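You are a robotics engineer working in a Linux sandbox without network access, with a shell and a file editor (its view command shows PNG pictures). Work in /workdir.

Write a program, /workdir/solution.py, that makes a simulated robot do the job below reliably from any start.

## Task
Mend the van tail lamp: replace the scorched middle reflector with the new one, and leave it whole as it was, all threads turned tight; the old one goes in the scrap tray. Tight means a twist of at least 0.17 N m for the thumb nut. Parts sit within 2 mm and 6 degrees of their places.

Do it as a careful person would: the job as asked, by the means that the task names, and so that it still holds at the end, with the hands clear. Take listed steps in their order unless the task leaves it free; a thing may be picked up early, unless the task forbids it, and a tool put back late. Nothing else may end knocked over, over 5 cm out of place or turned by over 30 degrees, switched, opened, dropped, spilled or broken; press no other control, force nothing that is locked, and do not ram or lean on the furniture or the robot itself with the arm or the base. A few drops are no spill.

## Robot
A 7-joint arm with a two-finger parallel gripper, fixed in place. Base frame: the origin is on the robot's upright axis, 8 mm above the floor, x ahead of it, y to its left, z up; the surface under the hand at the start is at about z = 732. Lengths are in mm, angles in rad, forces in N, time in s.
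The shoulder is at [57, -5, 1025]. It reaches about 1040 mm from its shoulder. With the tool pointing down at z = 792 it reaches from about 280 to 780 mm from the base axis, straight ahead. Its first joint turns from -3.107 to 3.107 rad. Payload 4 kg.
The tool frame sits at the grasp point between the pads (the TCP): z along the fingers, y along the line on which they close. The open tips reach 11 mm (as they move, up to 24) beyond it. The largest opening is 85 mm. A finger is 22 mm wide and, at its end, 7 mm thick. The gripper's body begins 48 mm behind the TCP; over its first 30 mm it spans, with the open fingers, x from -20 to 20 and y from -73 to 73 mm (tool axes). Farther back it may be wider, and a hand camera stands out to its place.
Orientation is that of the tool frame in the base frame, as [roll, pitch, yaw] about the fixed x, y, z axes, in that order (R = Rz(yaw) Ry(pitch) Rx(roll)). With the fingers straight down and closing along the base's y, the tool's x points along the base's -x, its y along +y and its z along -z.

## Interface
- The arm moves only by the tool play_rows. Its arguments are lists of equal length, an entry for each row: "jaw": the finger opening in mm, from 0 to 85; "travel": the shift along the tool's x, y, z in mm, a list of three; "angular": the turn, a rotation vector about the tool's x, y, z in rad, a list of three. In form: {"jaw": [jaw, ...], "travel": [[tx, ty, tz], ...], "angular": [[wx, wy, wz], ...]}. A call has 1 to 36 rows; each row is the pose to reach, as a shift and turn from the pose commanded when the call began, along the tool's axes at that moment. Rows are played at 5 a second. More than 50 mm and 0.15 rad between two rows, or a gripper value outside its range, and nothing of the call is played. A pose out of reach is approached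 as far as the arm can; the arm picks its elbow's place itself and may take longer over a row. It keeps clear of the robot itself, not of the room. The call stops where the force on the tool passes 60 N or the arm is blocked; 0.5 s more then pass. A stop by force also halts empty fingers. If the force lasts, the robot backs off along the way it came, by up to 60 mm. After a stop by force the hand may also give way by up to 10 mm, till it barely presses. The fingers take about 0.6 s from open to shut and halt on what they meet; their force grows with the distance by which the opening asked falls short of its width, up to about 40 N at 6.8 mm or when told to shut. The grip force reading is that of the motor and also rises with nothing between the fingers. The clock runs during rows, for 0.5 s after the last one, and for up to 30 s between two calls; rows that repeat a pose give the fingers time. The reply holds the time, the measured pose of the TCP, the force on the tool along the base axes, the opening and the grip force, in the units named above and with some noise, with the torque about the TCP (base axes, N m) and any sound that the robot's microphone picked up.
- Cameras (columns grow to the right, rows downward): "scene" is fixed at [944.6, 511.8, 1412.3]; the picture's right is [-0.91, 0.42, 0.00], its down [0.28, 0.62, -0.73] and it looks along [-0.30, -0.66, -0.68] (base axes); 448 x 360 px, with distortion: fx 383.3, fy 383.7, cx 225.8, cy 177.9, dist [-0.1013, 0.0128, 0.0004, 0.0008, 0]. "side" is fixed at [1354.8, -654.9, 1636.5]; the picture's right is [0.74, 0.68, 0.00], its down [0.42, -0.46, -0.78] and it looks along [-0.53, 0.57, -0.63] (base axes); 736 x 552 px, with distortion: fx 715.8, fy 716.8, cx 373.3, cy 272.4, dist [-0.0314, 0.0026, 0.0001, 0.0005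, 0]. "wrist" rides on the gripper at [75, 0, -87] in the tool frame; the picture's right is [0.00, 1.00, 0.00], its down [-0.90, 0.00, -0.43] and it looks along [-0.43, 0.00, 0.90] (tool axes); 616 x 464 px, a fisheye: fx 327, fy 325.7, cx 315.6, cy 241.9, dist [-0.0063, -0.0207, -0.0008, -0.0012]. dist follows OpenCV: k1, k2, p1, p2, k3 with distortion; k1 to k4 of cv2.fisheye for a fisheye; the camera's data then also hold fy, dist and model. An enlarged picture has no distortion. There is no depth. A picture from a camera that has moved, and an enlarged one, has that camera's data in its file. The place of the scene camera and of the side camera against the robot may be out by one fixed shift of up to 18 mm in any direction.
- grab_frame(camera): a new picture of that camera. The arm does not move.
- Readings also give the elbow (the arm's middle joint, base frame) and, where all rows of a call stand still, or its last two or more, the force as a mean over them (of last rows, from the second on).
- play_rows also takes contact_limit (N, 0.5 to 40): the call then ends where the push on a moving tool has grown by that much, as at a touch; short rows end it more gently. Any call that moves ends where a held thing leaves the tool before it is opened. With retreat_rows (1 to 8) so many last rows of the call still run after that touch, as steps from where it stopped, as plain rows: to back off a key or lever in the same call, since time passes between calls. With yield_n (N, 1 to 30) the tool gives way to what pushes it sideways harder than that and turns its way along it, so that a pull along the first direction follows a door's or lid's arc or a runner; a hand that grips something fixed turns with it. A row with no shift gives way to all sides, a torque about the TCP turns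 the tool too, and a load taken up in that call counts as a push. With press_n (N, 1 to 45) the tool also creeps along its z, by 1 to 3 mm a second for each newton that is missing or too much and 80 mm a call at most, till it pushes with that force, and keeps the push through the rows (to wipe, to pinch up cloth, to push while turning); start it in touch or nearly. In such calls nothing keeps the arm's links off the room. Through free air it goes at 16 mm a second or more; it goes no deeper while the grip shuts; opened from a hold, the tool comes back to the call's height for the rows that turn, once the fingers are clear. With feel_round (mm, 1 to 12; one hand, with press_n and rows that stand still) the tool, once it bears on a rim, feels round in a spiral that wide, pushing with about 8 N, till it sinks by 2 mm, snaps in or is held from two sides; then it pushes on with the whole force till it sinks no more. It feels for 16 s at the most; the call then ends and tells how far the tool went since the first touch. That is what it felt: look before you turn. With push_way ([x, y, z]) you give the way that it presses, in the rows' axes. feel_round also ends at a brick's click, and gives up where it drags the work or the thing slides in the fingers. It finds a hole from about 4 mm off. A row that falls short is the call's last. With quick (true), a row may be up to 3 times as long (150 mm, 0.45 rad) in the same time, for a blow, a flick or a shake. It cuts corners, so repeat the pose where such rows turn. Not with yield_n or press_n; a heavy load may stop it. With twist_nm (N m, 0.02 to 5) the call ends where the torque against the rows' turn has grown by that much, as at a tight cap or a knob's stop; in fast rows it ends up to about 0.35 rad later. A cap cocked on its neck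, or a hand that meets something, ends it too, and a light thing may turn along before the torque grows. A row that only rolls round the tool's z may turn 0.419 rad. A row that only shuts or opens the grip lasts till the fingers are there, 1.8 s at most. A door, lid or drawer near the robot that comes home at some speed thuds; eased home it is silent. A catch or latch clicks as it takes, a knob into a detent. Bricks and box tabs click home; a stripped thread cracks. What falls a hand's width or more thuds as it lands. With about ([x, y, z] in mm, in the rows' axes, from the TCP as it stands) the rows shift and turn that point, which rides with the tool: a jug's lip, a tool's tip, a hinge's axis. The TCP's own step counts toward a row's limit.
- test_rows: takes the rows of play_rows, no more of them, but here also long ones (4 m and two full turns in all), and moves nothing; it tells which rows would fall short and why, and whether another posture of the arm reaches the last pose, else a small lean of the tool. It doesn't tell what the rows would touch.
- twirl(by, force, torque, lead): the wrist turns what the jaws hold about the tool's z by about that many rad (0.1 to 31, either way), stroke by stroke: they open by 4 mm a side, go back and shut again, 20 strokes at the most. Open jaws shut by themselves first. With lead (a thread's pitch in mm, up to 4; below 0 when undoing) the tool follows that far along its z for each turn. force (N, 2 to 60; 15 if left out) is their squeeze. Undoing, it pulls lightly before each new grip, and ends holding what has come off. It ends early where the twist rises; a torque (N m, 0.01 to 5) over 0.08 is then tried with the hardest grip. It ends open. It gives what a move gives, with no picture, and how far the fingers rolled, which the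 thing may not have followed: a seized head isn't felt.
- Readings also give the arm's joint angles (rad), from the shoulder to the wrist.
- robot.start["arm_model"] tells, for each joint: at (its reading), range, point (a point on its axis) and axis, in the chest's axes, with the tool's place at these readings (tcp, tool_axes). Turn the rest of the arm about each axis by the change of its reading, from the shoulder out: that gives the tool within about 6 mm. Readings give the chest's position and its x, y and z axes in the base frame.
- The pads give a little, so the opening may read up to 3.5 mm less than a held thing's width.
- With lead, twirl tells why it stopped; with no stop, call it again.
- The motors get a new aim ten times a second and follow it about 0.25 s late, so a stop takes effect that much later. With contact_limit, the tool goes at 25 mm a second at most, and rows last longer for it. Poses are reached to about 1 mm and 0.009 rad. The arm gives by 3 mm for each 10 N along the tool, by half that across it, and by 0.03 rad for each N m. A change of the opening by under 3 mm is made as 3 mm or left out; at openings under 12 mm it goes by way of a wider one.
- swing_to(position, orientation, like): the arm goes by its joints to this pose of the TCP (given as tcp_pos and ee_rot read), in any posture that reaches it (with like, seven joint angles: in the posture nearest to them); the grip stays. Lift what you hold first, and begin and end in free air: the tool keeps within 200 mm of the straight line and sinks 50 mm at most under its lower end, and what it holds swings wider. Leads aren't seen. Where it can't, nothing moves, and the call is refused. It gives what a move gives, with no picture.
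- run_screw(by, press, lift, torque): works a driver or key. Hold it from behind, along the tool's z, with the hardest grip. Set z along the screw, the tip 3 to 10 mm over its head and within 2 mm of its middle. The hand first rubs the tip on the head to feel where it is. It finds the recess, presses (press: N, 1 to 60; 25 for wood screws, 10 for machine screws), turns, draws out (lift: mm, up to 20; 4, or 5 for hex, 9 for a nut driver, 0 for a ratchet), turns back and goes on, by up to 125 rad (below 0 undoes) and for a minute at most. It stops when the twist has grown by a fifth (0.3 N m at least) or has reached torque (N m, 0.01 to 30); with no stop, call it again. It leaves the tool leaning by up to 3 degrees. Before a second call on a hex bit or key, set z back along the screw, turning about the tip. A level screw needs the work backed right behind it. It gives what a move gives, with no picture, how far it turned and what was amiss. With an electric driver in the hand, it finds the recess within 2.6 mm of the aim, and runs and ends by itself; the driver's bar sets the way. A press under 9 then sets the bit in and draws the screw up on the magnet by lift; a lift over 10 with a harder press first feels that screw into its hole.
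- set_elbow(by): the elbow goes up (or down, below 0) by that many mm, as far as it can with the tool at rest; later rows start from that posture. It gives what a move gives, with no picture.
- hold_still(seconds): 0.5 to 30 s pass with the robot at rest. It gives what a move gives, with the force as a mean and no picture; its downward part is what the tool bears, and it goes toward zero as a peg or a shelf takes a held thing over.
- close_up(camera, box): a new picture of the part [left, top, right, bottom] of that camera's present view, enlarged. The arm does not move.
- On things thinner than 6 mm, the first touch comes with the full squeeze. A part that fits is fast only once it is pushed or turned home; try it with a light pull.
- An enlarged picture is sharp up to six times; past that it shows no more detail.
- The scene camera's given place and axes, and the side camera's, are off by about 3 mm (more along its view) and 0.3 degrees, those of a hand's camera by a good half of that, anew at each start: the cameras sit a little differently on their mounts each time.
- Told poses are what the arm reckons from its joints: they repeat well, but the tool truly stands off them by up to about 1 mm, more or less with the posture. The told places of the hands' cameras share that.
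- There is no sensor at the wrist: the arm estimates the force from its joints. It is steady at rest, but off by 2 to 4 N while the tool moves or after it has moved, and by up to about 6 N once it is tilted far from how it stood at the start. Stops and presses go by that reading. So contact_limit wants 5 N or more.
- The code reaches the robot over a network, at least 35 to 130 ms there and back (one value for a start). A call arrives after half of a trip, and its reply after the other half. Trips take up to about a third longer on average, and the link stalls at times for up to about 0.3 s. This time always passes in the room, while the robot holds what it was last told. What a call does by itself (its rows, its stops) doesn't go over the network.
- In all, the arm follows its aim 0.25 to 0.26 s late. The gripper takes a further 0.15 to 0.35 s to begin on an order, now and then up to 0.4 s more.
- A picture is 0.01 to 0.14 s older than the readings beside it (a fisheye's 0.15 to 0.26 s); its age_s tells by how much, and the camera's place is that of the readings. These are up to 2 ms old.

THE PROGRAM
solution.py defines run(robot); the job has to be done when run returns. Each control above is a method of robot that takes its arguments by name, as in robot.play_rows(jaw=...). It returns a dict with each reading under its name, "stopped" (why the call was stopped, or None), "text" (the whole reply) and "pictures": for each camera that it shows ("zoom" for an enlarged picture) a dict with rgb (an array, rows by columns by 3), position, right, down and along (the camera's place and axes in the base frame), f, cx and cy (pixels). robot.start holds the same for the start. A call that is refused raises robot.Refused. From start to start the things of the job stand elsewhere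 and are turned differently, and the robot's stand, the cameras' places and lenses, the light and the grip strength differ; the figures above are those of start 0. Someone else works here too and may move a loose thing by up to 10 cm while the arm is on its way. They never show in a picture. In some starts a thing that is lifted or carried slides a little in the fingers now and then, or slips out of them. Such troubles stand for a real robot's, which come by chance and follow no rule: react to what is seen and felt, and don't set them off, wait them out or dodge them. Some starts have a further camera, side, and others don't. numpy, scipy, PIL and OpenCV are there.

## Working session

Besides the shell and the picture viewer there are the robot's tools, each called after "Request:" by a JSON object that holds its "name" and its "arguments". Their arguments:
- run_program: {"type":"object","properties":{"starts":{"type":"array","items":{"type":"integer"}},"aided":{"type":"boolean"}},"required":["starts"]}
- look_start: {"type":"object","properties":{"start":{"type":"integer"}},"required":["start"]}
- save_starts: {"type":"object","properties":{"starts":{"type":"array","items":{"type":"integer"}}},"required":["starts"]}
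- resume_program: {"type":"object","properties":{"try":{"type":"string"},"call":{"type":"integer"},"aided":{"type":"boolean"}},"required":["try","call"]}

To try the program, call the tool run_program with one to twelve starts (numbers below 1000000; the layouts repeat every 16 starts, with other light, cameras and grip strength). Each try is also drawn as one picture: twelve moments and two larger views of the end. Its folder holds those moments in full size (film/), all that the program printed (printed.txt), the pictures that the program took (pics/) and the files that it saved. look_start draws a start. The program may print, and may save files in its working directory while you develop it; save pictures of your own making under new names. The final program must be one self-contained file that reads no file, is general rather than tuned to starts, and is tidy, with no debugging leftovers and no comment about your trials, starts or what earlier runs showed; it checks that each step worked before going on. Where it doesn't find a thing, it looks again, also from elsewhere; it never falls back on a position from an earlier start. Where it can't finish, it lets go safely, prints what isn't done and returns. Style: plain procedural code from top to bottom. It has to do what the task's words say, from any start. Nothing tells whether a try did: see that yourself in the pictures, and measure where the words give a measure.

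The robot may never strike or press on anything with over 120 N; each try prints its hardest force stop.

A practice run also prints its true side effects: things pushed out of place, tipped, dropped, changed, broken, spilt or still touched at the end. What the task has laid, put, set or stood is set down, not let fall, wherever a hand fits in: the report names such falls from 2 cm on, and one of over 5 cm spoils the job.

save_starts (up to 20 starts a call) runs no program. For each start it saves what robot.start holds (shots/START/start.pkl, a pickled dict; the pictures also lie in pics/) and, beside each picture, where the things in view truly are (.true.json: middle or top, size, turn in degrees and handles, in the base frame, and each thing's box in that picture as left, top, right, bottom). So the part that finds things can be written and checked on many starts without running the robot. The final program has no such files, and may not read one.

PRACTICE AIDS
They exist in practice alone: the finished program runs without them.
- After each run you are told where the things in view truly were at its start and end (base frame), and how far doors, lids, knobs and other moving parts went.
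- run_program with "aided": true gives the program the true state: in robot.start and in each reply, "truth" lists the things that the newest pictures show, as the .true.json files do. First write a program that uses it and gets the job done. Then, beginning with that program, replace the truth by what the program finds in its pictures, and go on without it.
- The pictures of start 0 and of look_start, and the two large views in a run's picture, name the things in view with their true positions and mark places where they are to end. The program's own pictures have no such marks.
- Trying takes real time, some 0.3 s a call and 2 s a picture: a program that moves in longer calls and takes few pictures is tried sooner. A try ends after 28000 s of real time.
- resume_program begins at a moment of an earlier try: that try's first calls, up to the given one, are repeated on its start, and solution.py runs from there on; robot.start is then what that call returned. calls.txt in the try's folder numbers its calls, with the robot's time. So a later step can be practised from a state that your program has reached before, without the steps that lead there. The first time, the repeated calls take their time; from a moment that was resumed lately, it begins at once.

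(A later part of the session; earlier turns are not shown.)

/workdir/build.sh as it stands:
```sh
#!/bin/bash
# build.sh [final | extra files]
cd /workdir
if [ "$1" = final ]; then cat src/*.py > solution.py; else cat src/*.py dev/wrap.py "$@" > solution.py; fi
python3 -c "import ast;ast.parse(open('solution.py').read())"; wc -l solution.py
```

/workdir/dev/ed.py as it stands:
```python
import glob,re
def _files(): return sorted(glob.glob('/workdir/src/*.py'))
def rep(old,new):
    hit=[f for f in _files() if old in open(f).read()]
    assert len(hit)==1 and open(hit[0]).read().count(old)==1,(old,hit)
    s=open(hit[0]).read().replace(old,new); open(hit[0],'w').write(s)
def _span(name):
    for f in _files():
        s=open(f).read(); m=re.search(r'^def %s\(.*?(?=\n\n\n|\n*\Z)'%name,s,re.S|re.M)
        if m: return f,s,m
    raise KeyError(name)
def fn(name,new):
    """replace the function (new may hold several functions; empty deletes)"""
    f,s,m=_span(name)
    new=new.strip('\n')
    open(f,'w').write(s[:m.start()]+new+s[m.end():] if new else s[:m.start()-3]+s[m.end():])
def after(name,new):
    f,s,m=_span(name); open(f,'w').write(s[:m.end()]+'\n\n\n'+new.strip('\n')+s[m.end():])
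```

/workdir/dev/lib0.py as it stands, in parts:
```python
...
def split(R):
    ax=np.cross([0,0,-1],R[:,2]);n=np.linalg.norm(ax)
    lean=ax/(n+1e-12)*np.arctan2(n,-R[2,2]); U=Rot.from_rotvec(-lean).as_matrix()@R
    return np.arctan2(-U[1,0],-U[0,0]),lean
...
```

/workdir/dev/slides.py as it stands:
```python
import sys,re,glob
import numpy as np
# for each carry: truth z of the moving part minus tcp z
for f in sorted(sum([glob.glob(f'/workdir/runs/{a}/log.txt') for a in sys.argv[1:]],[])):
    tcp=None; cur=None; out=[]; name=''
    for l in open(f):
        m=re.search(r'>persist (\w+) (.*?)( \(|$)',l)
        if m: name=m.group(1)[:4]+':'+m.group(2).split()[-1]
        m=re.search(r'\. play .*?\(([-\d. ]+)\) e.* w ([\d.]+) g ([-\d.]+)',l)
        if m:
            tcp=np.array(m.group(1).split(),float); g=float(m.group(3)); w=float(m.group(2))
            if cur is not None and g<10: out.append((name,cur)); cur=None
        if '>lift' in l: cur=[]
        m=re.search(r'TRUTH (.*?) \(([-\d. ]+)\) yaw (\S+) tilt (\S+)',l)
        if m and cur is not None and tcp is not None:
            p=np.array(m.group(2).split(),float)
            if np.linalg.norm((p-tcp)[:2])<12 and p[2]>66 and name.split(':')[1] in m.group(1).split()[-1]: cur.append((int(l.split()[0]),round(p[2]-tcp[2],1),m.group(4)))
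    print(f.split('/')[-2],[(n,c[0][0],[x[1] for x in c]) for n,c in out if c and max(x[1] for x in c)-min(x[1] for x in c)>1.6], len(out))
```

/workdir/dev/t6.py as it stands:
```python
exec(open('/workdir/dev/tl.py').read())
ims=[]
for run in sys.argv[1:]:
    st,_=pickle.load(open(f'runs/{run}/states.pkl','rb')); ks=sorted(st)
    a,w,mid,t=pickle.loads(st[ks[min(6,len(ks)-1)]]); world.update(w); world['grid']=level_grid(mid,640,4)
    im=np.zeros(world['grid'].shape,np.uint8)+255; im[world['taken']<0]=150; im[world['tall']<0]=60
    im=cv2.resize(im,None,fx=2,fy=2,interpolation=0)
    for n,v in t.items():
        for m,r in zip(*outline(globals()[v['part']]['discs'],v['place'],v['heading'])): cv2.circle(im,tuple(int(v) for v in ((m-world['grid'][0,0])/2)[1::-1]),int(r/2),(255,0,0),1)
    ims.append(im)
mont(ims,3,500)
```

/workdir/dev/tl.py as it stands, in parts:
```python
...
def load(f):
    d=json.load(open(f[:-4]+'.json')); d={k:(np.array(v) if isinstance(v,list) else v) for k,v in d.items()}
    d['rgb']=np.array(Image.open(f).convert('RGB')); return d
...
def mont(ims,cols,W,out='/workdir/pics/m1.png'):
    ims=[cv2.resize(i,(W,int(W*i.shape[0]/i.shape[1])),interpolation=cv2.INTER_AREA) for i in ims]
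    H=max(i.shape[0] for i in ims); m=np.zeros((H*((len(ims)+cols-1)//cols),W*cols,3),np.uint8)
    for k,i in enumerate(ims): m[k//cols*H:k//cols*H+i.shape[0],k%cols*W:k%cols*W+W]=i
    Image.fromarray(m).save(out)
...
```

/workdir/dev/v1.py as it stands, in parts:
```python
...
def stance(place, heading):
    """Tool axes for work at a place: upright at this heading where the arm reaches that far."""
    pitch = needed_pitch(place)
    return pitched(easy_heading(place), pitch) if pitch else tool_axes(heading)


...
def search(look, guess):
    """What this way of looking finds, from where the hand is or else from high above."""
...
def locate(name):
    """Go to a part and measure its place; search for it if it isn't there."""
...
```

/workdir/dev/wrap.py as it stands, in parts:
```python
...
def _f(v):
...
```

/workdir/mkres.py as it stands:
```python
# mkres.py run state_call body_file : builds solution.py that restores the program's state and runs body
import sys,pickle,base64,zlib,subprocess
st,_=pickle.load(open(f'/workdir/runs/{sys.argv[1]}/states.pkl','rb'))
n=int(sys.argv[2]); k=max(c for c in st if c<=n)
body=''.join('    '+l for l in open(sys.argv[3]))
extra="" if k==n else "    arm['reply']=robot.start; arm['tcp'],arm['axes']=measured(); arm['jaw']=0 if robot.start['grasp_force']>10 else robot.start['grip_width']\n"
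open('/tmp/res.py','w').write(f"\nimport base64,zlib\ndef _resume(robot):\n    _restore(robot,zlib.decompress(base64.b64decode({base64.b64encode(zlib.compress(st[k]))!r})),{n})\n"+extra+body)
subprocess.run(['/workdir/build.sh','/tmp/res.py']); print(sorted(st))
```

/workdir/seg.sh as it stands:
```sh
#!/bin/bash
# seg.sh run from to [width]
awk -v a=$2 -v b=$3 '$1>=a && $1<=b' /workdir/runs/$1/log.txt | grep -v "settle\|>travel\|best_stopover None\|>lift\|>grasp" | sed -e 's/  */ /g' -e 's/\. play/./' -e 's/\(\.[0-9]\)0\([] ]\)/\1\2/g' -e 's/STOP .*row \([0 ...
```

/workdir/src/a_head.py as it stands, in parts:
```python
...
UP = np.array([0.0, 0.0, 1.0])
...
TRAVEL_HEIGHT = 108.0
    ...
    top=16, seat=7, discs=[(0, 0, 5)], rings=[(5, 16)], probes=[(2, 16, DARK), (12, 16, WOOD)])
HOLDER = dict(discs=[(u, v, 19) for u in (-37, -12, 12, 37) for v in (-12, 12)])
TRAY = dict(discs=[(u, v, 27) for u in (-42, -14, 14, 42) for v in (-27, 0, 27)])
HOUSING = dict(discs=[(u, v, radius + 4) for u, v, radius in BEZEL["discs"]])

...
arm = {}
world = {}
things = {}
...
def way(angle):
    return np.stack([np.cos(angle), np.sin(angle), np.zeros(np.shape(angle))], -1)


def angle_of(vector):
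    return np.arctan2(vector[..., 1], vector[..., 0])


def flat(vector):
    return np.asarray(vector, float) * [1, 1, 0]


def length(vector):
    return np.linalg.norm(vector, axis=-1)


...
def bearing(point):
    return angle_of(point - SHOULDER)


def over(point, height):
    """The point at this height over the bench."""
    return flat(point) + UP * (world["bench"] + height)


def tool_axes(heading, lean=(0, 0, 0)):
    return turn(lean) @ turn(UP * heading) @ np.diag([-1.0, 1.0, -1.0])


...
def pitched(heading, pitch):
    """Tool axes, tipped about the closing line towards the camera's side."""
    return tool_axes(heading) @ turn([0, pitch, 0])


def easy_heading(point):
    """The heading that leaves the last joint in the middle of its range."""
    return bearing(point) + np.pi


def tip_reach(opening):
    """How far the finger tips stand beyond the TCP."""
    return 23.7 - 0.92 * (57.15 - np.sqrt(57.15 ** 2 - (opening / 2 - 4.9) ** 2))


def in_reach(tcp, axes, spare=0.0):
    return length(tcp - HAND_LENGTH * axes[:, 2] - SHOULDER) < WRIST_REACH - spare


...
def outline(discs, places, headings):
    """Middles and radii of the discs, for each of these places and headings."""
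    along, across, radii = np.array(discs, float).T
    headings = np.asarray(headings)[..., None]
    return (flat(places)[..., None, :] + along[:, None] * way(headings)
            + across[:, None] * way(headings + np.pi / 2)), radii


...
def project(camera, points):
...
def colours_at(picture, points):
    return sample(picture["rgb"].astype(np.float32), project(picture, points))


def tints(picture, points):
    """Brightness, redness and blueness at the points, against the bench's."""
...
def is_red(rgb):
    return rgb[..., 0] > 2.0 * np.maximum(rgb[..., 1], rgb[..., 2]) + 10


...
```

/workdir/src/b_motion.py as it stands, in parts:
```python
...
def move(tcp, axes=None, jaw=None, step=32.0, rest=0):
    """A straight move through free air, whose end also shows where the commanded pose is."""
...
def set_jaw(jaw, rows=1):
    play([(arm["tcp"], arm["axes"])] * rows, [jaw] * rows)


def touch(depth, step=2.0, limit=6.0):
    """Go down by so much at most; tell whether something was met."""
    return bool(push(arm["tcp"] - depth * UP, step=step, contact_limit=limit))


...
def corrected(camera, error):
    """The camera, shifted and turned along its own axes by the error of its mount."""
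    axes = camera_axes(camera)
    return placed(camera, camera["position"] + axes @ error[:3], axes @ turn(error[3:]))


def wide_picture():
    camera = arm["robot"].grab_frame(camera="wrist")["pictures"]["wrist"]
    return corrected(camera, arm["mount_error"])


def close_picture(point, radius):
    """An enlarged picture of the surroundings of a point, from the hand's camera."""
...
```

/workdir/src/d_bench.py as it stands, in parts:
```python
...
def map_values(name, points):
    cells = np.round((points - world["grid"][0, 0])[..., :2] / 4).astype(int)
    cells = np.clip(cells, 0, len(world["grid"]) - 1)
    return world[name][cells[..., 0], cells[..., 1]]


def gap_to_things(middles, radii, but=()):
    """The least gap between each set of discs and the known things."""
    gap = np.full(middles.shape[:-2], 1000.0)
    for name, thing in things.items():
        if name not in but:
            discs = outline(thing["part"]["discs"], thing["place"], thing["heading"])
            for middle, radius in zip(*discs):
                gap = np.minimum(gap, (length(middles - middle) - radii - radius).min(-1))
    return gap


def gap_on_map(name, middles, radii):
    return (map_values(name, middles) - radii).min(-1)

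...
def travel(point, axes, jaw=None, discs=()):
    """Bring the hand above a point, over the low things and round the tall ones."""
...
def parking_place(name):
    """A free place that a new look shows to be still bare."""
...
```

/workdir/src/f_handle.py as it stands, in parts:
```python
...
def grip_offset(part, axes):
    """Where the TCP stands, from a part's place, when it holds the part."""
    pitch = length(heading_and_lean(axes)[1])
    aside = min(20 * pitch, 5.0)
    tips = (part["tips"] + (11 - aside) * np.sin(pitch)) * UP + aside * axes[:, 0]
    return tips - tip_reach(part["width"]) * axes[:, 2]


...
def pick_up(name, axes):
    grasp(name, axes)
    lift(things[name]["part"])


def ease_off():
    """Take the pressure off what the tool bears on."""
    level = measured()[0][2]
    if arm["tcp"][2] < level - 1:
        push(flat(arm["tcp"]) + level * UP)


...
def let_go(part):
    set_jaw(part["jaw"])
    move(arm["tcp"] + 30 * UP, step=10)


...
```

```bash
cd /workdir && F='match_rings\|^ *[0-9]* [0-9]* >'; ./seg.sh 024_start123457 171 175 150 | grep -v "$F"; echo; ./seg.sh 024_start77 397 408 150 | grep -v "$F"; echo;  ./seg.sh 024_start260 360 371 150 | grep -v "$F"; grep -c "windows_are_clear False" runs/024*/log.txt | grep -v ":0"; python3 dev/slides.py '024_*' | sed 's/np.float64//g' | grep -v '\[\] '
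```

```text
 171 374 . 6 conta=8 (706.2 -35.5 54.8) e (0.3 0.1 -0.5) h1.536/0.002 F [-0.7 0.3 2.5] Mz -0.02 w 74.8 g 0.0 j7 -1.69 
 172 376 . 1 (705.8 -35.7 55.7) e (-0.1 -0.1 0.4) h1.536/0.002 F [-1.25 0.19 2.48] Mz 0.0 w 57.6 g 42.7 j7 -1.69 
 172 376 hold (-0.1 -0.0 20.7)
 173 378 . 11 conta=9 (706.4 -35.7 77.3) e (0.5 -0.1 -20.0) h1.536/0.000 F [-1.0 -0.1 2.1] Mz -0.14 w 45.1 g 28.6 j7 -1.68 STOP6 the held thing left t
 173 378 !lift Lost('it slipped out of the fingers')
 174 379 . 1 (706.0 -35.6 77.4) e (-0.4 0.1 0.1) h1.536/0.000 F [-1.0 -0.05 -0.24] Mz -0.14 w 74.0 g 0.0 j7 -1.68 
 175 381 . 3 (706.6 -35.8 106.5) e (0.2 -0.1 -0.8) h1.536/0.000 F [-0.9 -0.3 0.6] Mz -0.11 w 74.0 g 0.1 j7 -1.67 

 397 710 . 1 (653.2 61.7 25.4) e (-0.2 -0.3 -0.4) h-3.048/0.003 F [0.59 0.42 0.12] Mz 0.01 w 23.1 g 43.1 j7 -0.08 
 397 710 hold (0.3 -0.0 25.4)
 398 712 . 5 conta=9 (653.6 62.1 45.6) e (0.2 0.1 -0.2) h-3.048/0.003 F [0.7 1.1 -2.1] Mz 0.02 w 23.1 g 42.9 j7 -0.08 
 398 712 TRUTH thumb nut (654.0 63.0 27.9) yaw -7.0 tilt 0
 399 713 . 4 (654.2 62.6 108.8) e (0.8 0.6 0.8) h-3.048/0.002 F [0.2 1.0 -0.7] Mz 0.14 w 0.0 g 34.8 j7 -0.07 STOP4 the held thing left the tool; the c
 399 713 TRUTH thumb nut (654.0 62.0 9.9) yaw 2.0 tilt 34
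 399 713 !travel Lost('it slipped out of the fingers')
 400 714 . 1 (654.4 62.6 108.6) e (0.2 0.0 -0.2) h-3.048/0.003 F [0.18 0.96 -0.64] Mz 0.12 w 32.8 g 0.0 j7 -0.07 
 400 714 TRUTH thumb nut (662.0 -73.0 6.9) yaw 11.0 tilt 0
 400 714 TRUTH thumb nut (653.0 58.0 6.9) yaw 6.0 tilt 0
 401 715 . 3 (653.9 62.6 138.7) e (-0.3 -0.0 -0.1) h-3.048/0.002 F [1.1 0.7 -0.7] Mz 0.1 w 32.8 g 0.1 j7 -0.07 
 402 717 . 5 (653.0 62.4 68.9) e (-0.4 0.4 -0.1) h-3.048/0.002 F [0.32 0.61 -0.28] Mz 0.12 w 54.1 g 0.0 j7 -0.07 
 403 717 <locate (652.4 57.0 0.0)h-3.05
 404 718 . 1 (651.7 56.8 51.5) e (-0.7 -0.2 -0.3) h-3.048/0.003 F [0.9 1.1 -0.2] Mz 0.08 w 32.8 g 0.1 j7 -0.07 
 405 720 . 6 conta=8 (652.4 56.8 26.1) e (0.0 -0.2 0.3) h-3.048/0.002 F [0.8 1.0 -0.7] Mz 0.13 w 32.8 g 0.0 j7 -0.07 
 406 722 . 1 (652.9 57.0 26.0) e (0.5 0.0 0.2) h-3.048/0.002 F [0.52 0.82 -1.4] Mz 0.14 w 23.9 g 43.1 j7 -0.07 
 406 722 hold (-0.5 -0.0 26.0)
 407 723 . 5 conta=9 (652.7 57.2 46.0) e (0.3 0.2 0.2) h-3.048/0.002 F [0.1 -0.2 -0.8] Mz 0.2 w 23.9 g 42.7 j7 -0.07 
 407 723 TRUTH thumb nut (652.0 58.0 26.9) yaw 6.0 tilt 0
 408 725 . 4 (652.5 57.3 108.2) e (0.1 0.3 0.2) h-3.048/0.002 F [0.6 0.9 -1.7] Mz 0.11 w 23.9 g 42.5 j7 -0.06 
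 408 725 TRUTH thumb nut (652.0 58.0 88.9) yaw 6.0 tilt 0

 360 652 . 1 (597.7 242.4 20.8) e (-0.0 0.2 0.5) h-1.398/0.002 F [1.28 0.36 1.44] Mz 0.18 w 57.5 g 47.4 j7 0.99 
 360 652 hold (-0.2 0.0 20.8)
 361 655 . 11 conta=9 (597.9 242.3 62.5) e (0.2 0.1 0.2) h-1.398/0.002 F [1.0 0.5 0.0] Mz 0.05 w 57.5 g 47.9 j7 1.01 
 362 656 . 3 (598.4 242.6 108.1) e (0.7 0.4 0.1) h-1.398/0.002 F [1.9 0.4 -0.9] Mz 0.07 w 57.5 g 47.3 j7 1.03 
 362 656 TRUTH lamp bezel (599.0 242.0 92.2) yaw 100.0 tilt 0
 362 656 =best_stopover [(630.2 222.3 108.0) -1.53] 
 363 658 . 2 (630.4 222.7 107.2) e (0.2 0.4 -0.8) h-1.535/0.006 F [1.9 -0.3 -0.3] Mz 0.05 w 57.5 g 48.0 j7 0.98 
 363 658 TRUTH lamp bezel (631.0 222.0 91.2) yaw 92.0 tilt 0
 364 661 . 9 (742.1 -37.3 108.2) e (-0.3 0.4 0.2) h-1.669/0.005 F [0.2 1.8 1.2] Mz 0.13 w 57.5 g 45.5 j7 1.39 
 364 661 TRUTH lamp bezel (742.0 -37.0 86.2) yaw 84.0 tilt 0
 365 663 . 3 (742.4 -37.4 100.8) e (-0.0 0.3 0.0) h-1.669/0.005 F [1.5 -0.94 1.71] Mz 0.01 w 57.5 g 45.4 j7 1.38 
 365 663 TRUTH lamp bezel (742.0 -37.0 79.2) yaw 84.0 tilt 0
 366 663 =match_in_depth [(742.0 -36.8 75.4) 0.46] err lamp bezel [0.0 0.2]
 366 663 hold (-0.2 -0.0 26.7)
 367 665 . 2 (742.3 -38.8 94.6) e (-0.1 -1.1 -0.1) h-1.669/0.008 F [0.8 -0.3 0.9] Mz 0.14 w 57.5 g 46.0 j7 1.39 
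 367 665 TRUTH lamp bezel (743.0 -39.0 73.2) yaw 84.0 tilt 1
 368 670 . 20 conta=6.0 (743.3 -38.2 65.5) e (0.9 -0.2 9.8) h-1.669/0.005 F [1.4 0.9 1.1] Mz -0.09 w 46.1 g 37.5 j7 1.38 STOP19 the held thing left th
 368 670 TRUTH lamp bezel (743.0 -38.0 39.2) yaw 84.0 tilt 0
 368 670 !lower Lost('it slipped out of the fingers')
 369 671 . 1 (743.4 -37.9 64.8) e (0.1 0.3 -0.7) h-1.669/0.005 F [1.36 0.71 1.41] Mz -0.09 w 74.8 g 0.1 j7 1.38 
 370 672 . 3 (742.6 -38.0 94.9) e (-0.7 0.2 -0.6) h-1.669/0.005 F [2.2 0.2 1.0] Mz 0.2 w 74.8 g 0.1 j7 1.39 
 371 674 . 3 (742.2 -37.9 106.9) e (-0.2 0.1 -1.1) h-1.669/0.005 F [1.74 0.43 1.45] Mz 0.0 w 74.8 g 0.1 j7 1.39 
runs/024_start123457/log.txt:7
runs/024_start77/log.txt:1
024_start10011 [('take:nut', 122, [(-19.2), (-19.7), (-22.4)])] 14
024_start260 [('put_:bezel', 362, [(-15.9), (-16.0), (-22.0), (-21.6), (-21.4)])] 13
```

```bash
cd /workdir && cat >> dev/t7.py <<'E'
def call_pics(run):
    """call number -> picture file"""
    calls=[int(l.split()[0]) for l in open(f'runs/{run}/calls.txt') if 'grab_frame' in l or 'close_up' in l]
    fs=sorted([f for f in glob.glob(f'runs/{run}/pics/*.png') if not os.path.basename(f).startswith('000')],key=lambda f:int(os.path.basename(f).split('_')[0]))
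    return dict(zip(calls[::-1],fs[::-1]))
E
cat > /tmp/a.py <<'E'
exec(open('/workdir/dev/t7.py').read())
ims=[]
for run in [os.path.basename(r) for r in sorted(glob.glob('runs/024*'))]:
    st,fits=pickle.load(open(f'runs/{run}/states.pkl','rb')); a,w,mid,t=pickle.loads(st[min(st)]); world.update(w)
    L=open(f'runs/{run}/log.txt').read().split('\n'); k=[i for i,l in enumerate(L) if '<windows' in l][0]; n=int(L[k].split()[0])
    l=[l for l in L[:k] if '. play' in l][-1]; tcp=np.array(re.search(r'\(([-\d. ]+)\) e',l).group(1).split(),float)+w['bench']*UP
    p=corrected(load(call_pics(run)[n]),a['mount_error']); along=-way(w['along'])
    walls = 24.6 * way(angle_of(-along) + np.linspace(-0.6, 0.6, 9)) + 8 * UP
    pts=tcp-20.3*UP+walls+np.array([-1,0,1])[:,None,None]*60*along
    print(run,np.median(tints(p,pts)[...,0],1),is_red(colours_at(p,pts)).mean(1))
    im=p['rgb'].copy()
    for q in project(p,pts).reshape(-1,2): im[int(q[1]+.5),int(q[0]+.5)]=(0,255,0)
    if run[9:] in('123457','77','818'): ims.append(cv2.resize(im[:,190:440],None,fx=2,fy=2))
mont(ims,3,500)
E
python3 /tmp/a.py
```

```text
024_start10011 [-2.56 -2.39 -1.77] [0. 0. 0.]
024_start123457 [-1.7  -2.03 -1.99] [0. 0. 0.]
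024_start24012 [-1.78 -1.82 -1.74] [0. 0. 0.]
024_start260 [-2.79 -2.57 -1.82] [0. 0. 0.]
024_start31337 [-1.76 -2.21 -2.37] [0. 0. 0.]
024_start4008 [-1.59 -1.71 -1.73] [0. 0. 0.]
024_start555555 [-1.66 -1.75 -1.68] [0. 0. 0.]
024_start600006 [-1.8  -1.76 -1.68] [0. 0. 0.]
024_start7311 [-1.71 -1.58 -1.69] [0. 0. 0.]
024_start77 [-1.34 -1.66 -1.83] [0. 0. 0.]
024_start818 [-1.9  -1.97 -1.84] [0. 0. 0.]
024_start90010 [-1.76 -1.82 -1.82] [0. 0. 0.]
```

View /workdir/pics/m1.png

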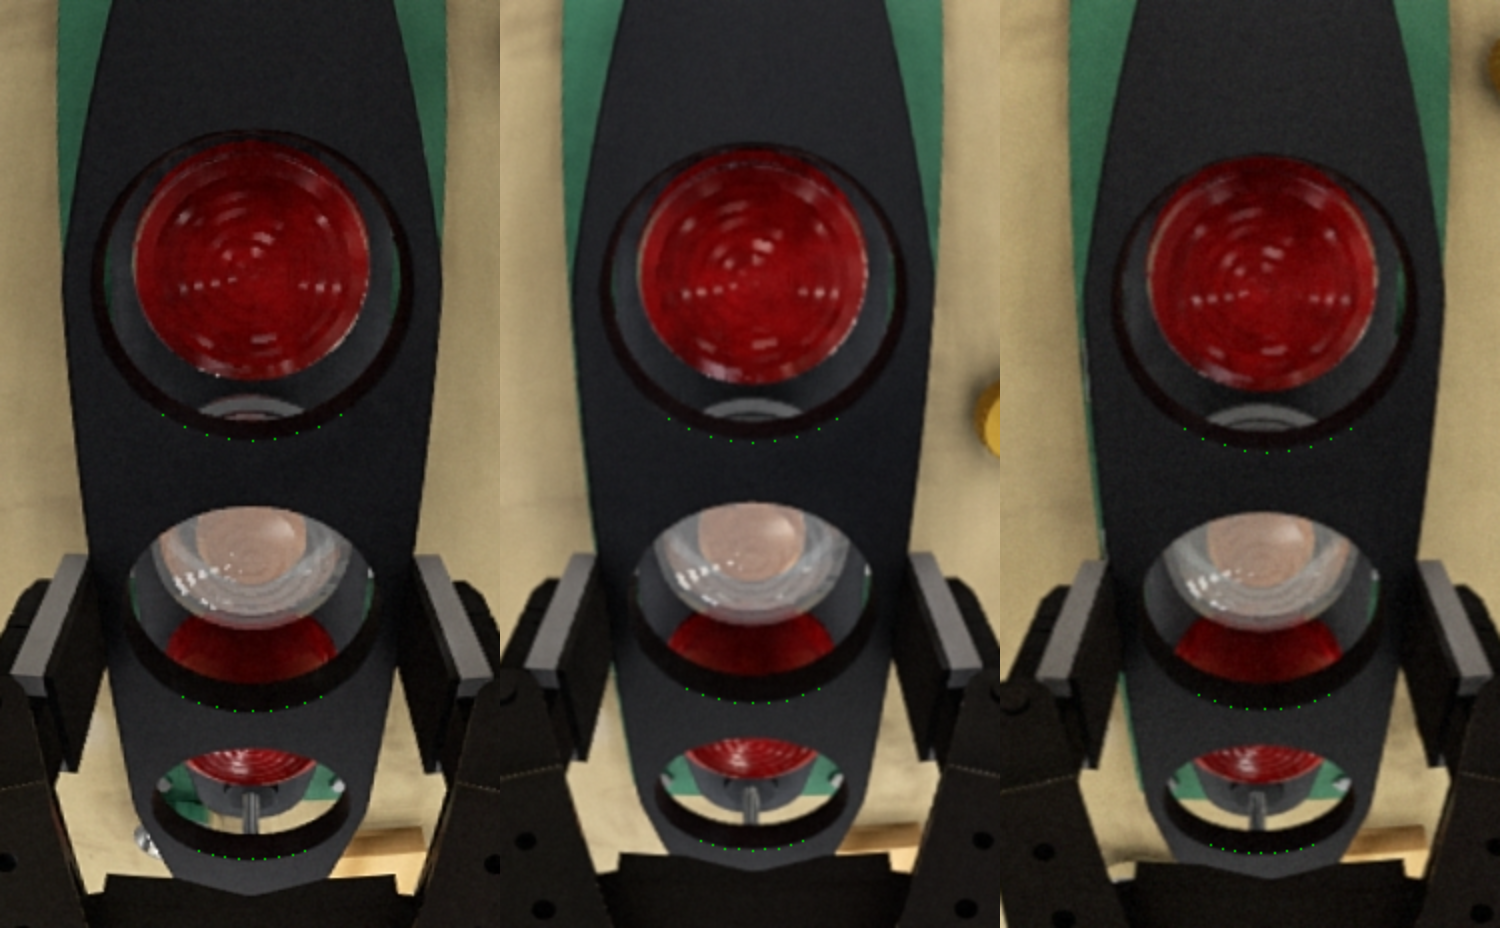

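```bash
cd /workdir && cat > /tmp/e.py <<'E'
exec(open('/workdir/dev/ed.py').read())
rep("walls = 24.6 * way(angle_of(-along) + np.linspace(-0.6, 0.6, 9)) + 8 * UP","walls = 24.1 * way(angle_of(-along) + np.linspace(-0.6, 0.6, 9)) + 5 * UP")
fn('gap_to_things','''
def gap_to_things(middles, radii, but=()):
    """The least gap, beside or above them, between each set of discs and the known things."""
    gap = np.full(middles.shape[:-2], 1000.0)
    for name, thing in things.items():
        if name not in but:
            above = middles[..., 2] - thing["place"][2] - thing["part"]["top"]
            discs = outline(thing["part"]["discs"], thing["place"], thing["heading"])
            for middle, radius in zip(*discs):
                beside = length(flat(middles - middle)) - radii - radius
                gap = np.minimum(gap, np.maximum(beside, above).min(-1))
    return gap
''')
rep("HOLDER = dict(discs","HOLDER = dict(top=16, discs")
rep("TRAY = dict(discs","TRAY = dict(top=30, discs")
rep("HOUSING = dict(discs","HOUSING = dict(top=32, discs")
E
python3 /tmp/e.py; cat > src/f_recover.py <<'E'


# ----------------------------------------------------- parts that have fallen

def views_of(spot, height):
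    """Pictures of a spot from four sides, cut off above the fingers."""
    places = over(world["grid"].reshape(-1, 3), height)
    places = places[in_reach(places, tool_axes(0), 5) & (map_values("tall", places) > 80)]
    tcp = places[length(flat(places - spot)).argmin()]
    headings = easy_heading(tcp) + np.array([-2.2, -0.75, 0.75, 2.2])
    travel(tcp, tool_axes(headings[0]), jaw=85)
    views = []
    for heading in headings:
        move(tcp, tool_axes(heading), rest=2)
        picture = wide_picture()
        row = project(picture, tcp + arm["axes"] @ [11, 0, tip_reach(85)])[1]
        views.append(dict(picture, rgb=picture["rgb"][:int(row)]))
    move(over(tcp, TRAVEL_HEIGHT))
    return views
E
cat >> dev/wrap.py <<'E'
_vo=views_of
def views_of(spot,height):
    v=_vo(spot,height); pickle.dump((v,spot,_D.get('name'),_D['last'],{k:x for k,x in world.items() if k not in('grid','taken','tall')},{n:dict(t,part=_f(t['part'])) for n,t in things.items()}),open('views_%d.pkl'%_D['n'],'wb')); return v
def _true(name):
    key={'first nut':'thumb nut','second nut':'thumb nut','bezel':'lamp bezel','lens':'lamp lens','hood':'amber bulb hood','bulb':'bulb','old reflector':'scorched middle reflector','new reflector':'reflector'}[name]
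    return [(_f(np.array(t['centre'])),t['tilt']) for t in _D['last'] if t['name']==key and length(flat(t['centre']-arm['tcp']))<150]
E
cat > /tmp/body.py <<'E'
for name in ('hood','lens','first nut','new reflector','bulb','old reflector'):
    _D['name']=name; part=things[name]['part']; t=locate(name); p=t['place']
    h=easy_heading(p)
    place=parking_place(name)[0] if name in('bulb','old reflector') else p
    if name!='old reflector': h=h+1.2
    travel(p,tool_axes(h))
    ax=pitched(h,0.75 if name!='old reflector' else 0.5); move(over(p+grip_offset(part,ax),108),ax); pick_up(name,ax)
    move(over(arm['tcp'],108)); move(arm['tcp'],tool_axes(h)); travel(place,tool_axes(h))
    h=bearing(place)
    h=easy_heading(place)+2.2
    move(over(place,108),tool_axes(h)); move(over(place,108),pitched(h,-0.6)); move(over(place,60)); touch(45); ease_off(); let_go(part)
    move(over(arm['tcp'],108)); move(arm['tcp'],tool_axes(h))
    views_of(place,140); print(name,_true(name))
    q=[np.array(t['centre']) for t in _D['last'] if 'centre' in t]; q=min(q,key=lambda c:length(flat(c-place)))
    move(over(q,80),rest=2); close_picture(q,38); move(over(q,80),tool_axes(h-1.5),rest=2); close_picture(q,38); things[name]['place']=over(q,0)
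E
python3 mkres.py 024_start7311 300 /tmp/body.py; python3 dev/t6.py 024_start7311 024_start10011
```

```text
1418 solution.py
[36, 83, 129, 147, 165, 183, 215, 236, 255, 296, 314, 332, 348, 402]
```

View /workdir/pics/m1.png

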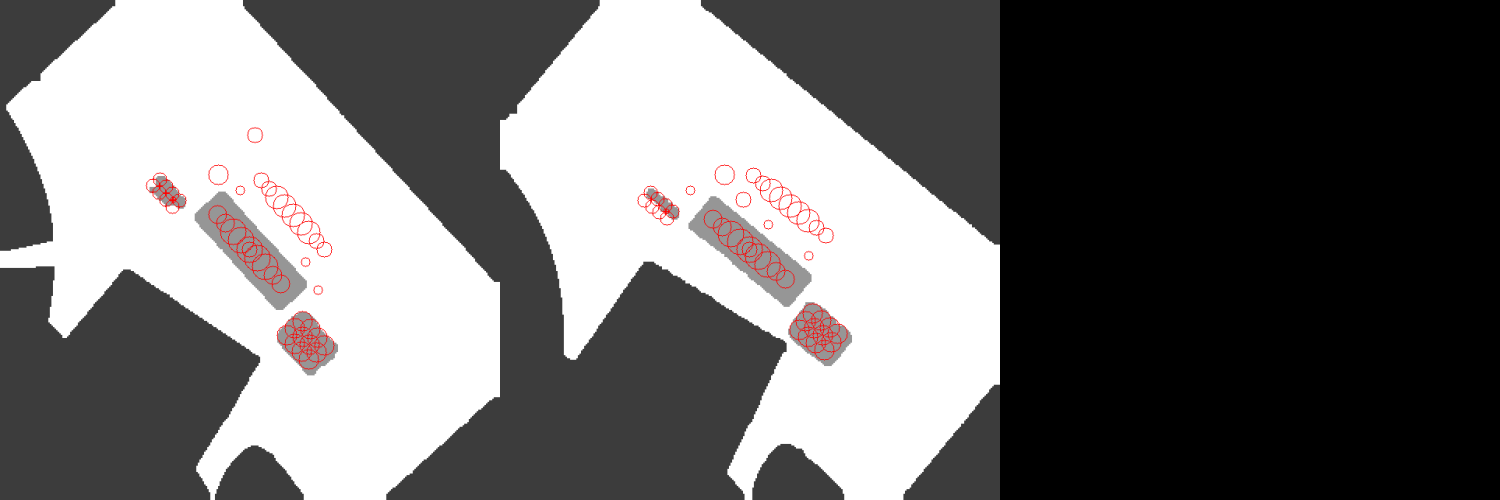

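```bash
cd /workdir && cat > /tmp/body.py <<'E'
for name,u in (('new reflector',-60),('hood',20),('lens',100),('first nut',180),('bulb',260),('old reflector',340)):
  try:
    _D['name']=name; part=things[name]['part']; t=locate(name); p=t['place']
    h=easy_heading(p)
    place=world['lamp']-225*way(bearing(world['lamp']))+u*way(bearing(world['lamp'])+np.pi/2)
    travel(p,tool_axes(h))
    ax=pitched(h,0.8 if name!='old reflector' else 0.5); move(over(p+grip_offset(part,ax),108),ax); pick_up(name,ax)
    move(over(arm['tcp'],108)); move(arm['tcp'],tool_axes(h))
    h=easy_heading(place)-np.pi/2
    travel(place,tool_axes(h)); move(over(place,108),pitched(h,-0.64)); move(over(place,70)); touch(55); ease_off(); let_go(part)
    move(over(arm['tcp'],108)); move(arm['tcp'],tool_axes(h))
    views_of(place,140); print(name,_true(name))
    q=[np.array(t['centre']) for t in _D['last'] if 'centre' in t]; q=min(q,key=lambda c:length(flat(c-place)))
    move(over(q,80),rest=2); close_picture(q,38); move(over(q,80),tool_axes(easy_heading(q)),rest=2); close_picture(q,38); things[name]['place']=over(q,0)
  except Lost as e:
    print(name,e); let_go(part); move(over(arm['tcp'],108)); move(arm['tcp'],tool_axes(h))
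E
python3 mkres.py 024_start7311 236 /tmp/body.py
```

```text
1418 solution.py
[36, 83, 129, 147, 165, 183, 215, 236, 255, 296, 314, 332, 348, 402]
```

Request:
{"name": "resume_program", "arguments": {"try": "024_start7311", "call": 236, "aided": true}}

```text
start 7311: the program ran to its end; ended at 683 s after 147 calls; force stops 0; side effects: none; picture: runs/025_start7311/film.png
truly, at the start (base frame, mm): reflector middle [59.0, -546.0, 754.0], turned 139.0 degrees; amber bulb hood middle [353.0, -561.0, 791.0], turned -138.0 degrees; lamp lens middle [397.0, -520.0, 793.0], turned -138.0 degrees; lamp lens middle [353.0, -561.0, 793.0], turned -138.0 degrees; lamp lens middle [309.0, -601.0, 793.0], turned -138.0 degrees; lamp bezel middle [353.0, -561.0, 784.0], turned -138.0 degrees; thumb nut middle [443.0, -478.0, 795.0], turned -138.0 degrees; thumb nut middle [263.0, -643.0, 795.0], turned -138.0 degrees; scorched middle reflector middle [353.0, -561.0, 776.0], turned -138.0 degrees; lamp scrap top [586.0, -415.0, 748.0], turned -138.0 degrees
truly, at the end (base frame, mm): reflector middle [250.0, -377.0, 754.0], turned 87.0 degrees; amber bulb hood middle [276.0, -355.0, 757.0], turned 118.0 degrees; lamp lens middle [397.0, -520.0, 793.0], turned -138.0 degrees; lamp lens middle [321.0, -329.0, 761.0], turned 98.0 degrees; lamp lens middle [309.0, -601.0, 793.0], turned -138.0 degrees; lamp bezel middle [265.0, -449.0, 749.0], turned -138.0 degrees; bulb middle [227.0, -757.0, 767.0], turned -154.0 degrees; thumb nut middle [385.0, -417.0, 751.0], turned 118.0 degrees; thumb nut middle [421.0, -267.0, 756.0], turned 141.0 degrees; scorched middle reflector middle [578.0, -409.0, 758.0], turned -48.0 degrees; lamp scrap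 top [586.0, -415.0, 748.0], turned -138.0 degrees; bulb holder middle [209.0, -773.0, 752.0], turned -138.0 degrees; leaflet middle [589.0, -757.0, 877.0], turned -124.0 degrees
new reflector [('(255.0 -374.0 9.0)', 0)]
hood [('(287.0 -348.0 12.0)', 90)]
lens [('(321.0 -329.0 16.0)', 180)]
first nut [('(385.0 -417.0 6.0)', 0), ('(421.0 -267.0 11.0)', 90)]
Traceback (most recent call last):
  File "solution.py", line 1389, in run
    try: (globals().get('_resume') or _run)(_Proxy(robot))
         ~~~~~~~~~~~~~~~~~~~~~~~~~~~~~~~~~~^^^^^^^^^^^^^^^
  File "solution.py", line 1408, in _resume
    travel(p,tool_axes(h))
    ~~~~~~^^^^^^^^^^^^^^^^
  File "solution.py", line 1356, in g
    try: r=fn(*a,**k)
           ~~^^^^^^^^
  File "solution.py", line 618, in travel
    move(target, axes, jaw)
    ~~~~^^^^^^^^^^^^^^^^^^^
  File "solution.py", line 359, in move
    raise Trouble("the arm didn't get where it was sent: %s" % (stopped or "out of reach"))
<run_path>.Trouble: the arm didn't get where it was sent: out of reach
```

```bash
cd /workdir && cat > /tmp/a.py <<'E'
exec(open('/workdir/dev/t7.py').read())
run='025_start7311'; cp=call_pics(run); ims=[]
for f in sorted(glob.glob(f'runs/{run}/views_*.pkl')):
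    n=int(re.search(r'views_(\d+)',f).group(1)); ks=sorted(k for k in cp if k>n)[:2]; print(n,ks,[cp[k] for k in ks]); ims+=[load(cp[k])['rgb'] for k in ks]
mont(ims,4,420)
E
python3 /tmp/a.py; grep "TRUTH amber" runs/025_start7311/log.txt | tail -7
```

```text
268 [270, 272] ['runs/025_start7311/pics/313_zoom.png', 'runs/025_start7311/pics/315_zoom.png']
303 [305, 307] ['runs/025_start7311/pics/350_zoom.png', 'runs/025_start7311/pics/352_zoom.png']
338 [340, 342] ['runs/025_start7311/pics/387_zoom.png', 'runs/025_start7311/pics/389_zoom.png']
373 [375, 377] ['runs/025_start7311/pics/423_zoom.png', 'runs/025_start7311/pics/426_zoom.png']
 285   534 TRUTH amber bulb hood (443.0 -370.0 83.0) yaw -136.00 tilt 46
 286   537  TRUTH amber bulb hood (272.0 -348.0 82.0) yaw 118.00 tilt 46
 287   539 TRUTH amber bulb hood (284.0 -341.0 92.0) yaw 120.00 tilt 83
 288   540 TRUTH amber bulb hood (285.0 -341.0 53.0) yaw 120.00 tilt 83
 289   545 TRUTH amber bulb hood (284.0 -341.0 13.0) yaw 120.00 tilt 83
 290   546 TRUTH amber bulb hood (286.0 -347.0 12.0) yaw 120.00 tilt 90
 325   599 TRUTH amber bulb hood (276.0 -355.0 12.0) yaw 118.00 tilt 90
```

View /workdir/pics/m1.png

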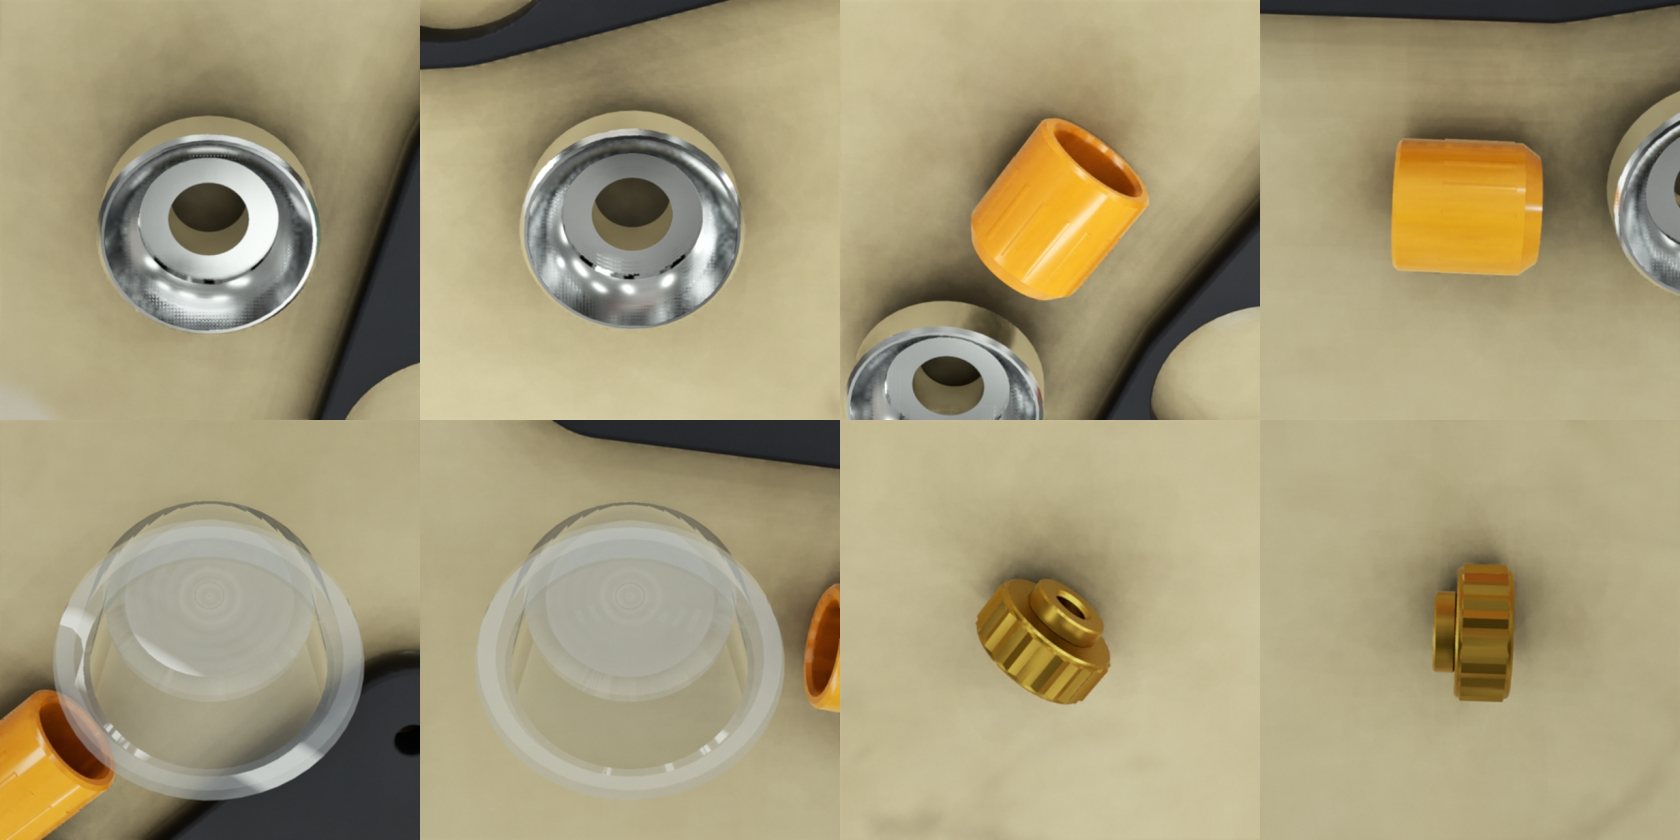

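```bash
cd /workdir && cat > /tmp/body.py <<'E'
import os
rng=np.random.default_rng(int.from_bytes(os.urandom(4),'little'))
A,B=way(world['along']),way(world['along']+np.pi/2)
spots=[(0,0),(122,0),(-122,0),(-85,35),(85,-35),(-30,-45),(35,45)]
order=rng.permutation(7)
for k,name in enumerate(('bulb','new reflector','hood','lens','first nut','second nut','old reflector','bezel')):
  try:
    _D['name']=name; part=things[name]['part']; t=locate(name); p=t['place']
    pick_up(name,stance(p,t['heading']))
    u,v=(spots[order[k]] if k<7 else (0,0))+rng.normal(0,4 if k<7 else 25,2)
    place=world['lamp']+u*A+v*B; h=easy_heading(place)+rng.uniform(-1.5,1.5) if k<7 else world['along']+rng.normal(0,0.2)
    travel(place,pitched(h,rng.uniform(-.3,.5) if k<7 else 0)); set_jaw(part['width']+14,3)
    del things[name]
    views_of(place,140 if k<7 else 200); print(name,_f(place),_true(name))
  except Lost as e:
    print(name,e); let_go(part)
E
python3 mkres.py 024_start7311 236 /tmp/body.py
```

```text
1418 solution.py
[36, 83, 129, 147, 165, 183, 215, 236, 255, 296, 314, 332, 348, 402]
```

Request:
{"name": "resume_program", "arguments": {"try": "024_start7311", "call": 236, "aided": true}}

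```text
start 7311: the program ran to its end; ended at 706 s after 162 calls; force stops 0; side effects: none; picture: runs/026_start7311/film.png
truly, at the start (base frame, mm): reflector middle [59.0, -546.0, 754.0], turned 139.0 degrees; amber bulb hood middle [353.0, -561.0, 791.0], turned -138.0 degrees; lamp lens middle [397.0, -520.0, 793.0], turned -138.0 degrees; lamp lens middle [353.0, -561.0, 793.0], turned -138.0 degrees; lamp lens middle [309.0, -601.0, 793.0], turned -138.0 degrees; lamp bezel middle [353.0, -561.0, 784.0], turned -138.0 degrees; thumb nut middle [443.0, -478.0, 795.0], turned -138.0 degrees; thumb nut middle [263.0, -643.0, 795.0], turned -138.0 degrees; scorched middle reflector middle [353.0, -561.0, 776.0], turned -138.0 degrees; lamp scrap top [586.0, -415.0, 748.0], turned -138.0 degrees
truly, at the end (base frame, mm): 
bulb (360.2 -618.8 0.0) [('(392.0 -661.0 8.0)', 90)]
new reflector (445.5 -471.7 0.0) [('(448.0 -406.0 13.0)', 17)]
hood (264.2 -642.5 0.0) [('(351.0 -697.0 12.0)', 90)]
lens (348.6 -506.7 0.0) [('(397.0 -520.0 48.0)', 0), ('(353.0 -425.0 23.0)', 99), ('(309.0 -601.0 48.0)', 0)]
first nut (268.7 -595.1 0.0) [('(239.0 -517.0 12.0)', 143)]
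second nut it slipped out of the fingers
old reflector (439.9 -530.2 0.0) []
bezel (352.6 -599.9 0.0) []
```

Request:
{"name": "resume_program", "arguments": {"try": "024_start7311", "call": 236, "aided": true}}

```text
start 7311: the program ran to its end; ended at 722 s after 165 calls; force stops 0; side effects: van nut0 on the floor; picture: runs/027_start7311/film.png
truly, at the start (base frame, mm): reflector middle [59.0, -546.0, 754.0], turned 139.0 degrees; amber bulb hood middle [353.0, -561.0, 791.0], turned -138.0 degrees; lamp lens middle [397.0, -520.0, 793.0], turned -138.0 degrees; lamp lens middle [353.0, -561.0, 793.0], turned -138.0 degrees; lamp lens middle [309.0, -601.0, 793.0], turned -138.0 degrees; lamp bezel middle [353.0, -561.0, 784.0], turned -138.0 degrees; thumb nut middle [443.0, -478.0, 795.0], turned -138.0 degrees; thumb nut middle [263.0, -643.0, 795.0], turned -138.0 degrees; scorched middle reflector middle [353.0, -561.0, 776.0], turned -138.0 degrees; lamp scrap top [586.0, -415.0, 748.0], turned -138.0 degrees
truly, at the end (base frame, mm): reflector middle [530.0, -541.0, 754.0], turned 148.0 degrees; amber bulb hood middle [235.0, -367.0, 757.0], turned -149.0 degrees; lamp lens middle [397.0, -520.0, 793.0], turned -138.0 degrees; lamp lens middle [251.0, -650.0, 788.0], turned -153.0 degrees; lamp lens middle [309.0, -601.0, 793.0], turned -138.0 degrees; lamp bezel middle [376.0, -659.0, 749.0], turned -139.0 degrees; bulb middle [488.0, -298.0, 753.0], turned -81.0 degrees; thumb nut middle [1096.0, 5288.0, 16.0], turned 85.0 degrees; thumb nut middle [328.0, -474.0, 751.0], turned -83.0 degrees; scorched middle reflector middle [505.0, -601.0, 754.0], turned -30.0 degrees; lamp scrap top [586.0, -415.0, 748.0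], turned -138.0 degrees; bulb holder middle [208.0, -774.0, 752.0], turned -138.0 degrees; leaflet middle [589.0, -757.0, 877.0], turned -124.0 degrees; scrap tray middle [586.0, -415.0, 759.0], turned -138.0 degrees
bulb (443.5 -477.9 0.0) []
new reflector (438.6 -529.1 0.0) [('(530.0 -541.0 9.0)', 0)]
hood (264.3 -591.7 0.0) []
lens (265.5 -639.7 0.0) [('(251.0 -650.0 43.0)', 37), ('(309.0 -601.0 48.0)', 0)]
first nut (354.2 -556.4 0.0) [('(385.0 -417.0 6.0)', 0), ('(328.0 -474.0 6.0)', 180)]
second nut (349.1 -498.9 0.0) [('(328.0 -474.0 6.0)', 180)]
old reflector (357.6 -607.6 0.0) []
bezel (363.0 -636.1 0.0) [('(376.0 -659.0 4.0)', 0)]
```

Request:
{"name": "resume_program", "arguments": {"try": "024_start7311", "call": 236, "aided": true}}

```text
start 7311: the program ran to its end; ended at 708 s after 151 calls; force stops 0; side effects: none; picture: runs/028_start7311/film.png
truly, at the start (base frame, mm): reflector middle [59.0, -546.0, 754.0], turned 139.0 degrees; amber bulb hood middle [353.0, -561.0, 791.0], turned -138.0 degrees; lamp lens middle [397.0, -520.0, 793.0], turned -138.0 degrees; lamp lens middle [353.0, -561.0, 793.0], turned -138.0 degrees; lamp lens middle [309.0, -601.0, 793.0], turned -138.0 degrees; lamp bezel middle [353.0, -561.0, 784.0], turned -138.0 degrees; thumb nut middle [443.0, -478.0, 795.0], turned -138.0 degrees; thumb nut middle [263.0, -643.0, 795.0], turned -138.0 degrees; scorched middle reflector middle [353.0, -561.0, 776.0], turned -138.0 degrees; lamp scrap top [586.0, -415.0, 748.0], turned -138.0 degrees
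truly, at the end (base frame, mm): reflector middle [259.0, -646.0, 789.0], turned -120.0 degrees; amber bulb hood middle [444.0, -474.0, 792.0], turned -135.0 degrees; lamp lens middle [397.0, -520.0, 793.0], turned -138.0 degrees; lamp lens middle [455.0, -629.0, 761.0], turned 125.0 degrees; lamp lens middle [309.0, -601.0, 793.0], turned -138.0 degrees; lamp bezel middle [264.0, -447.0, 749.0], turned -138.0 degrees; bulb middle [561.0, -618.0, 759.0], turned -151.0 degrees; thumb nut middle [303.0, -473.0, 751.0], turned -26.0 degrees; thumb nut middle [210.0, -481.0, 751.0], turned 62.0 degrees; scorched middle reflector middle [308.0, -398.0, 754.0], turned 149.0 degrees; lamp scrap top [586.0, -415.0, 748.0], turned -138.0 degrees; scrap tray middle [586.0, -415.0, 759.0], turned -138.0 degrees; bulb holder middle [208.0, -774.0, 752.0], turned -138.0 degrees; leaflet middle [589.0, -757.0, 877.0], turned -124.0 degrees
bulb (447.8 -532.3 0.0) [('(561.0 -618.0 14.0)', 146)]
new reflector (258.9 -642.1 0.0) [('(259.0 -646.0 44.0)', 5)]
hood (445.5 -481.7 0.0) [('(444.0 -474.0 47.0)', 11)]
lens (365.5 -616.4 0.0) [('(397.0 -520.0 48.0)', 0), ('(455.0 -629.0 16.0)', 180), ('(309.0 -601.0 48.0)', 0)]
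first nut (264.9 -596.1 0.0) [('(210.0 -481.0 6.0)', 0)]
second nut (356.0 -564.3 0.0) [('(302.0 -472.0 6.0)', 0)]
old reflector (356.4 -503.7 0.0) [('(308.0 -398.0 9.0)', 0)]
bezel the fingers met something
```

```bash
cd /workdir && cat > /tmp/a.py <<'E'
exec(open('/workdir/dev/t7.py').read())
ims=[]
for run in ('026','027','028'):
    fs=sorted(glob.glob(f'runs/{run}_start7311/views_*.pkl'))
    for f,k in ((fs[0],1),(fs[-1],1),(fs[-1],3)):
        ims.append(pickle.load(open(f,'rb'))[0][k]['rgb'])
mont(ims,3,616)
E
python3 /tmp/a.py
```

```text
(no output)
```

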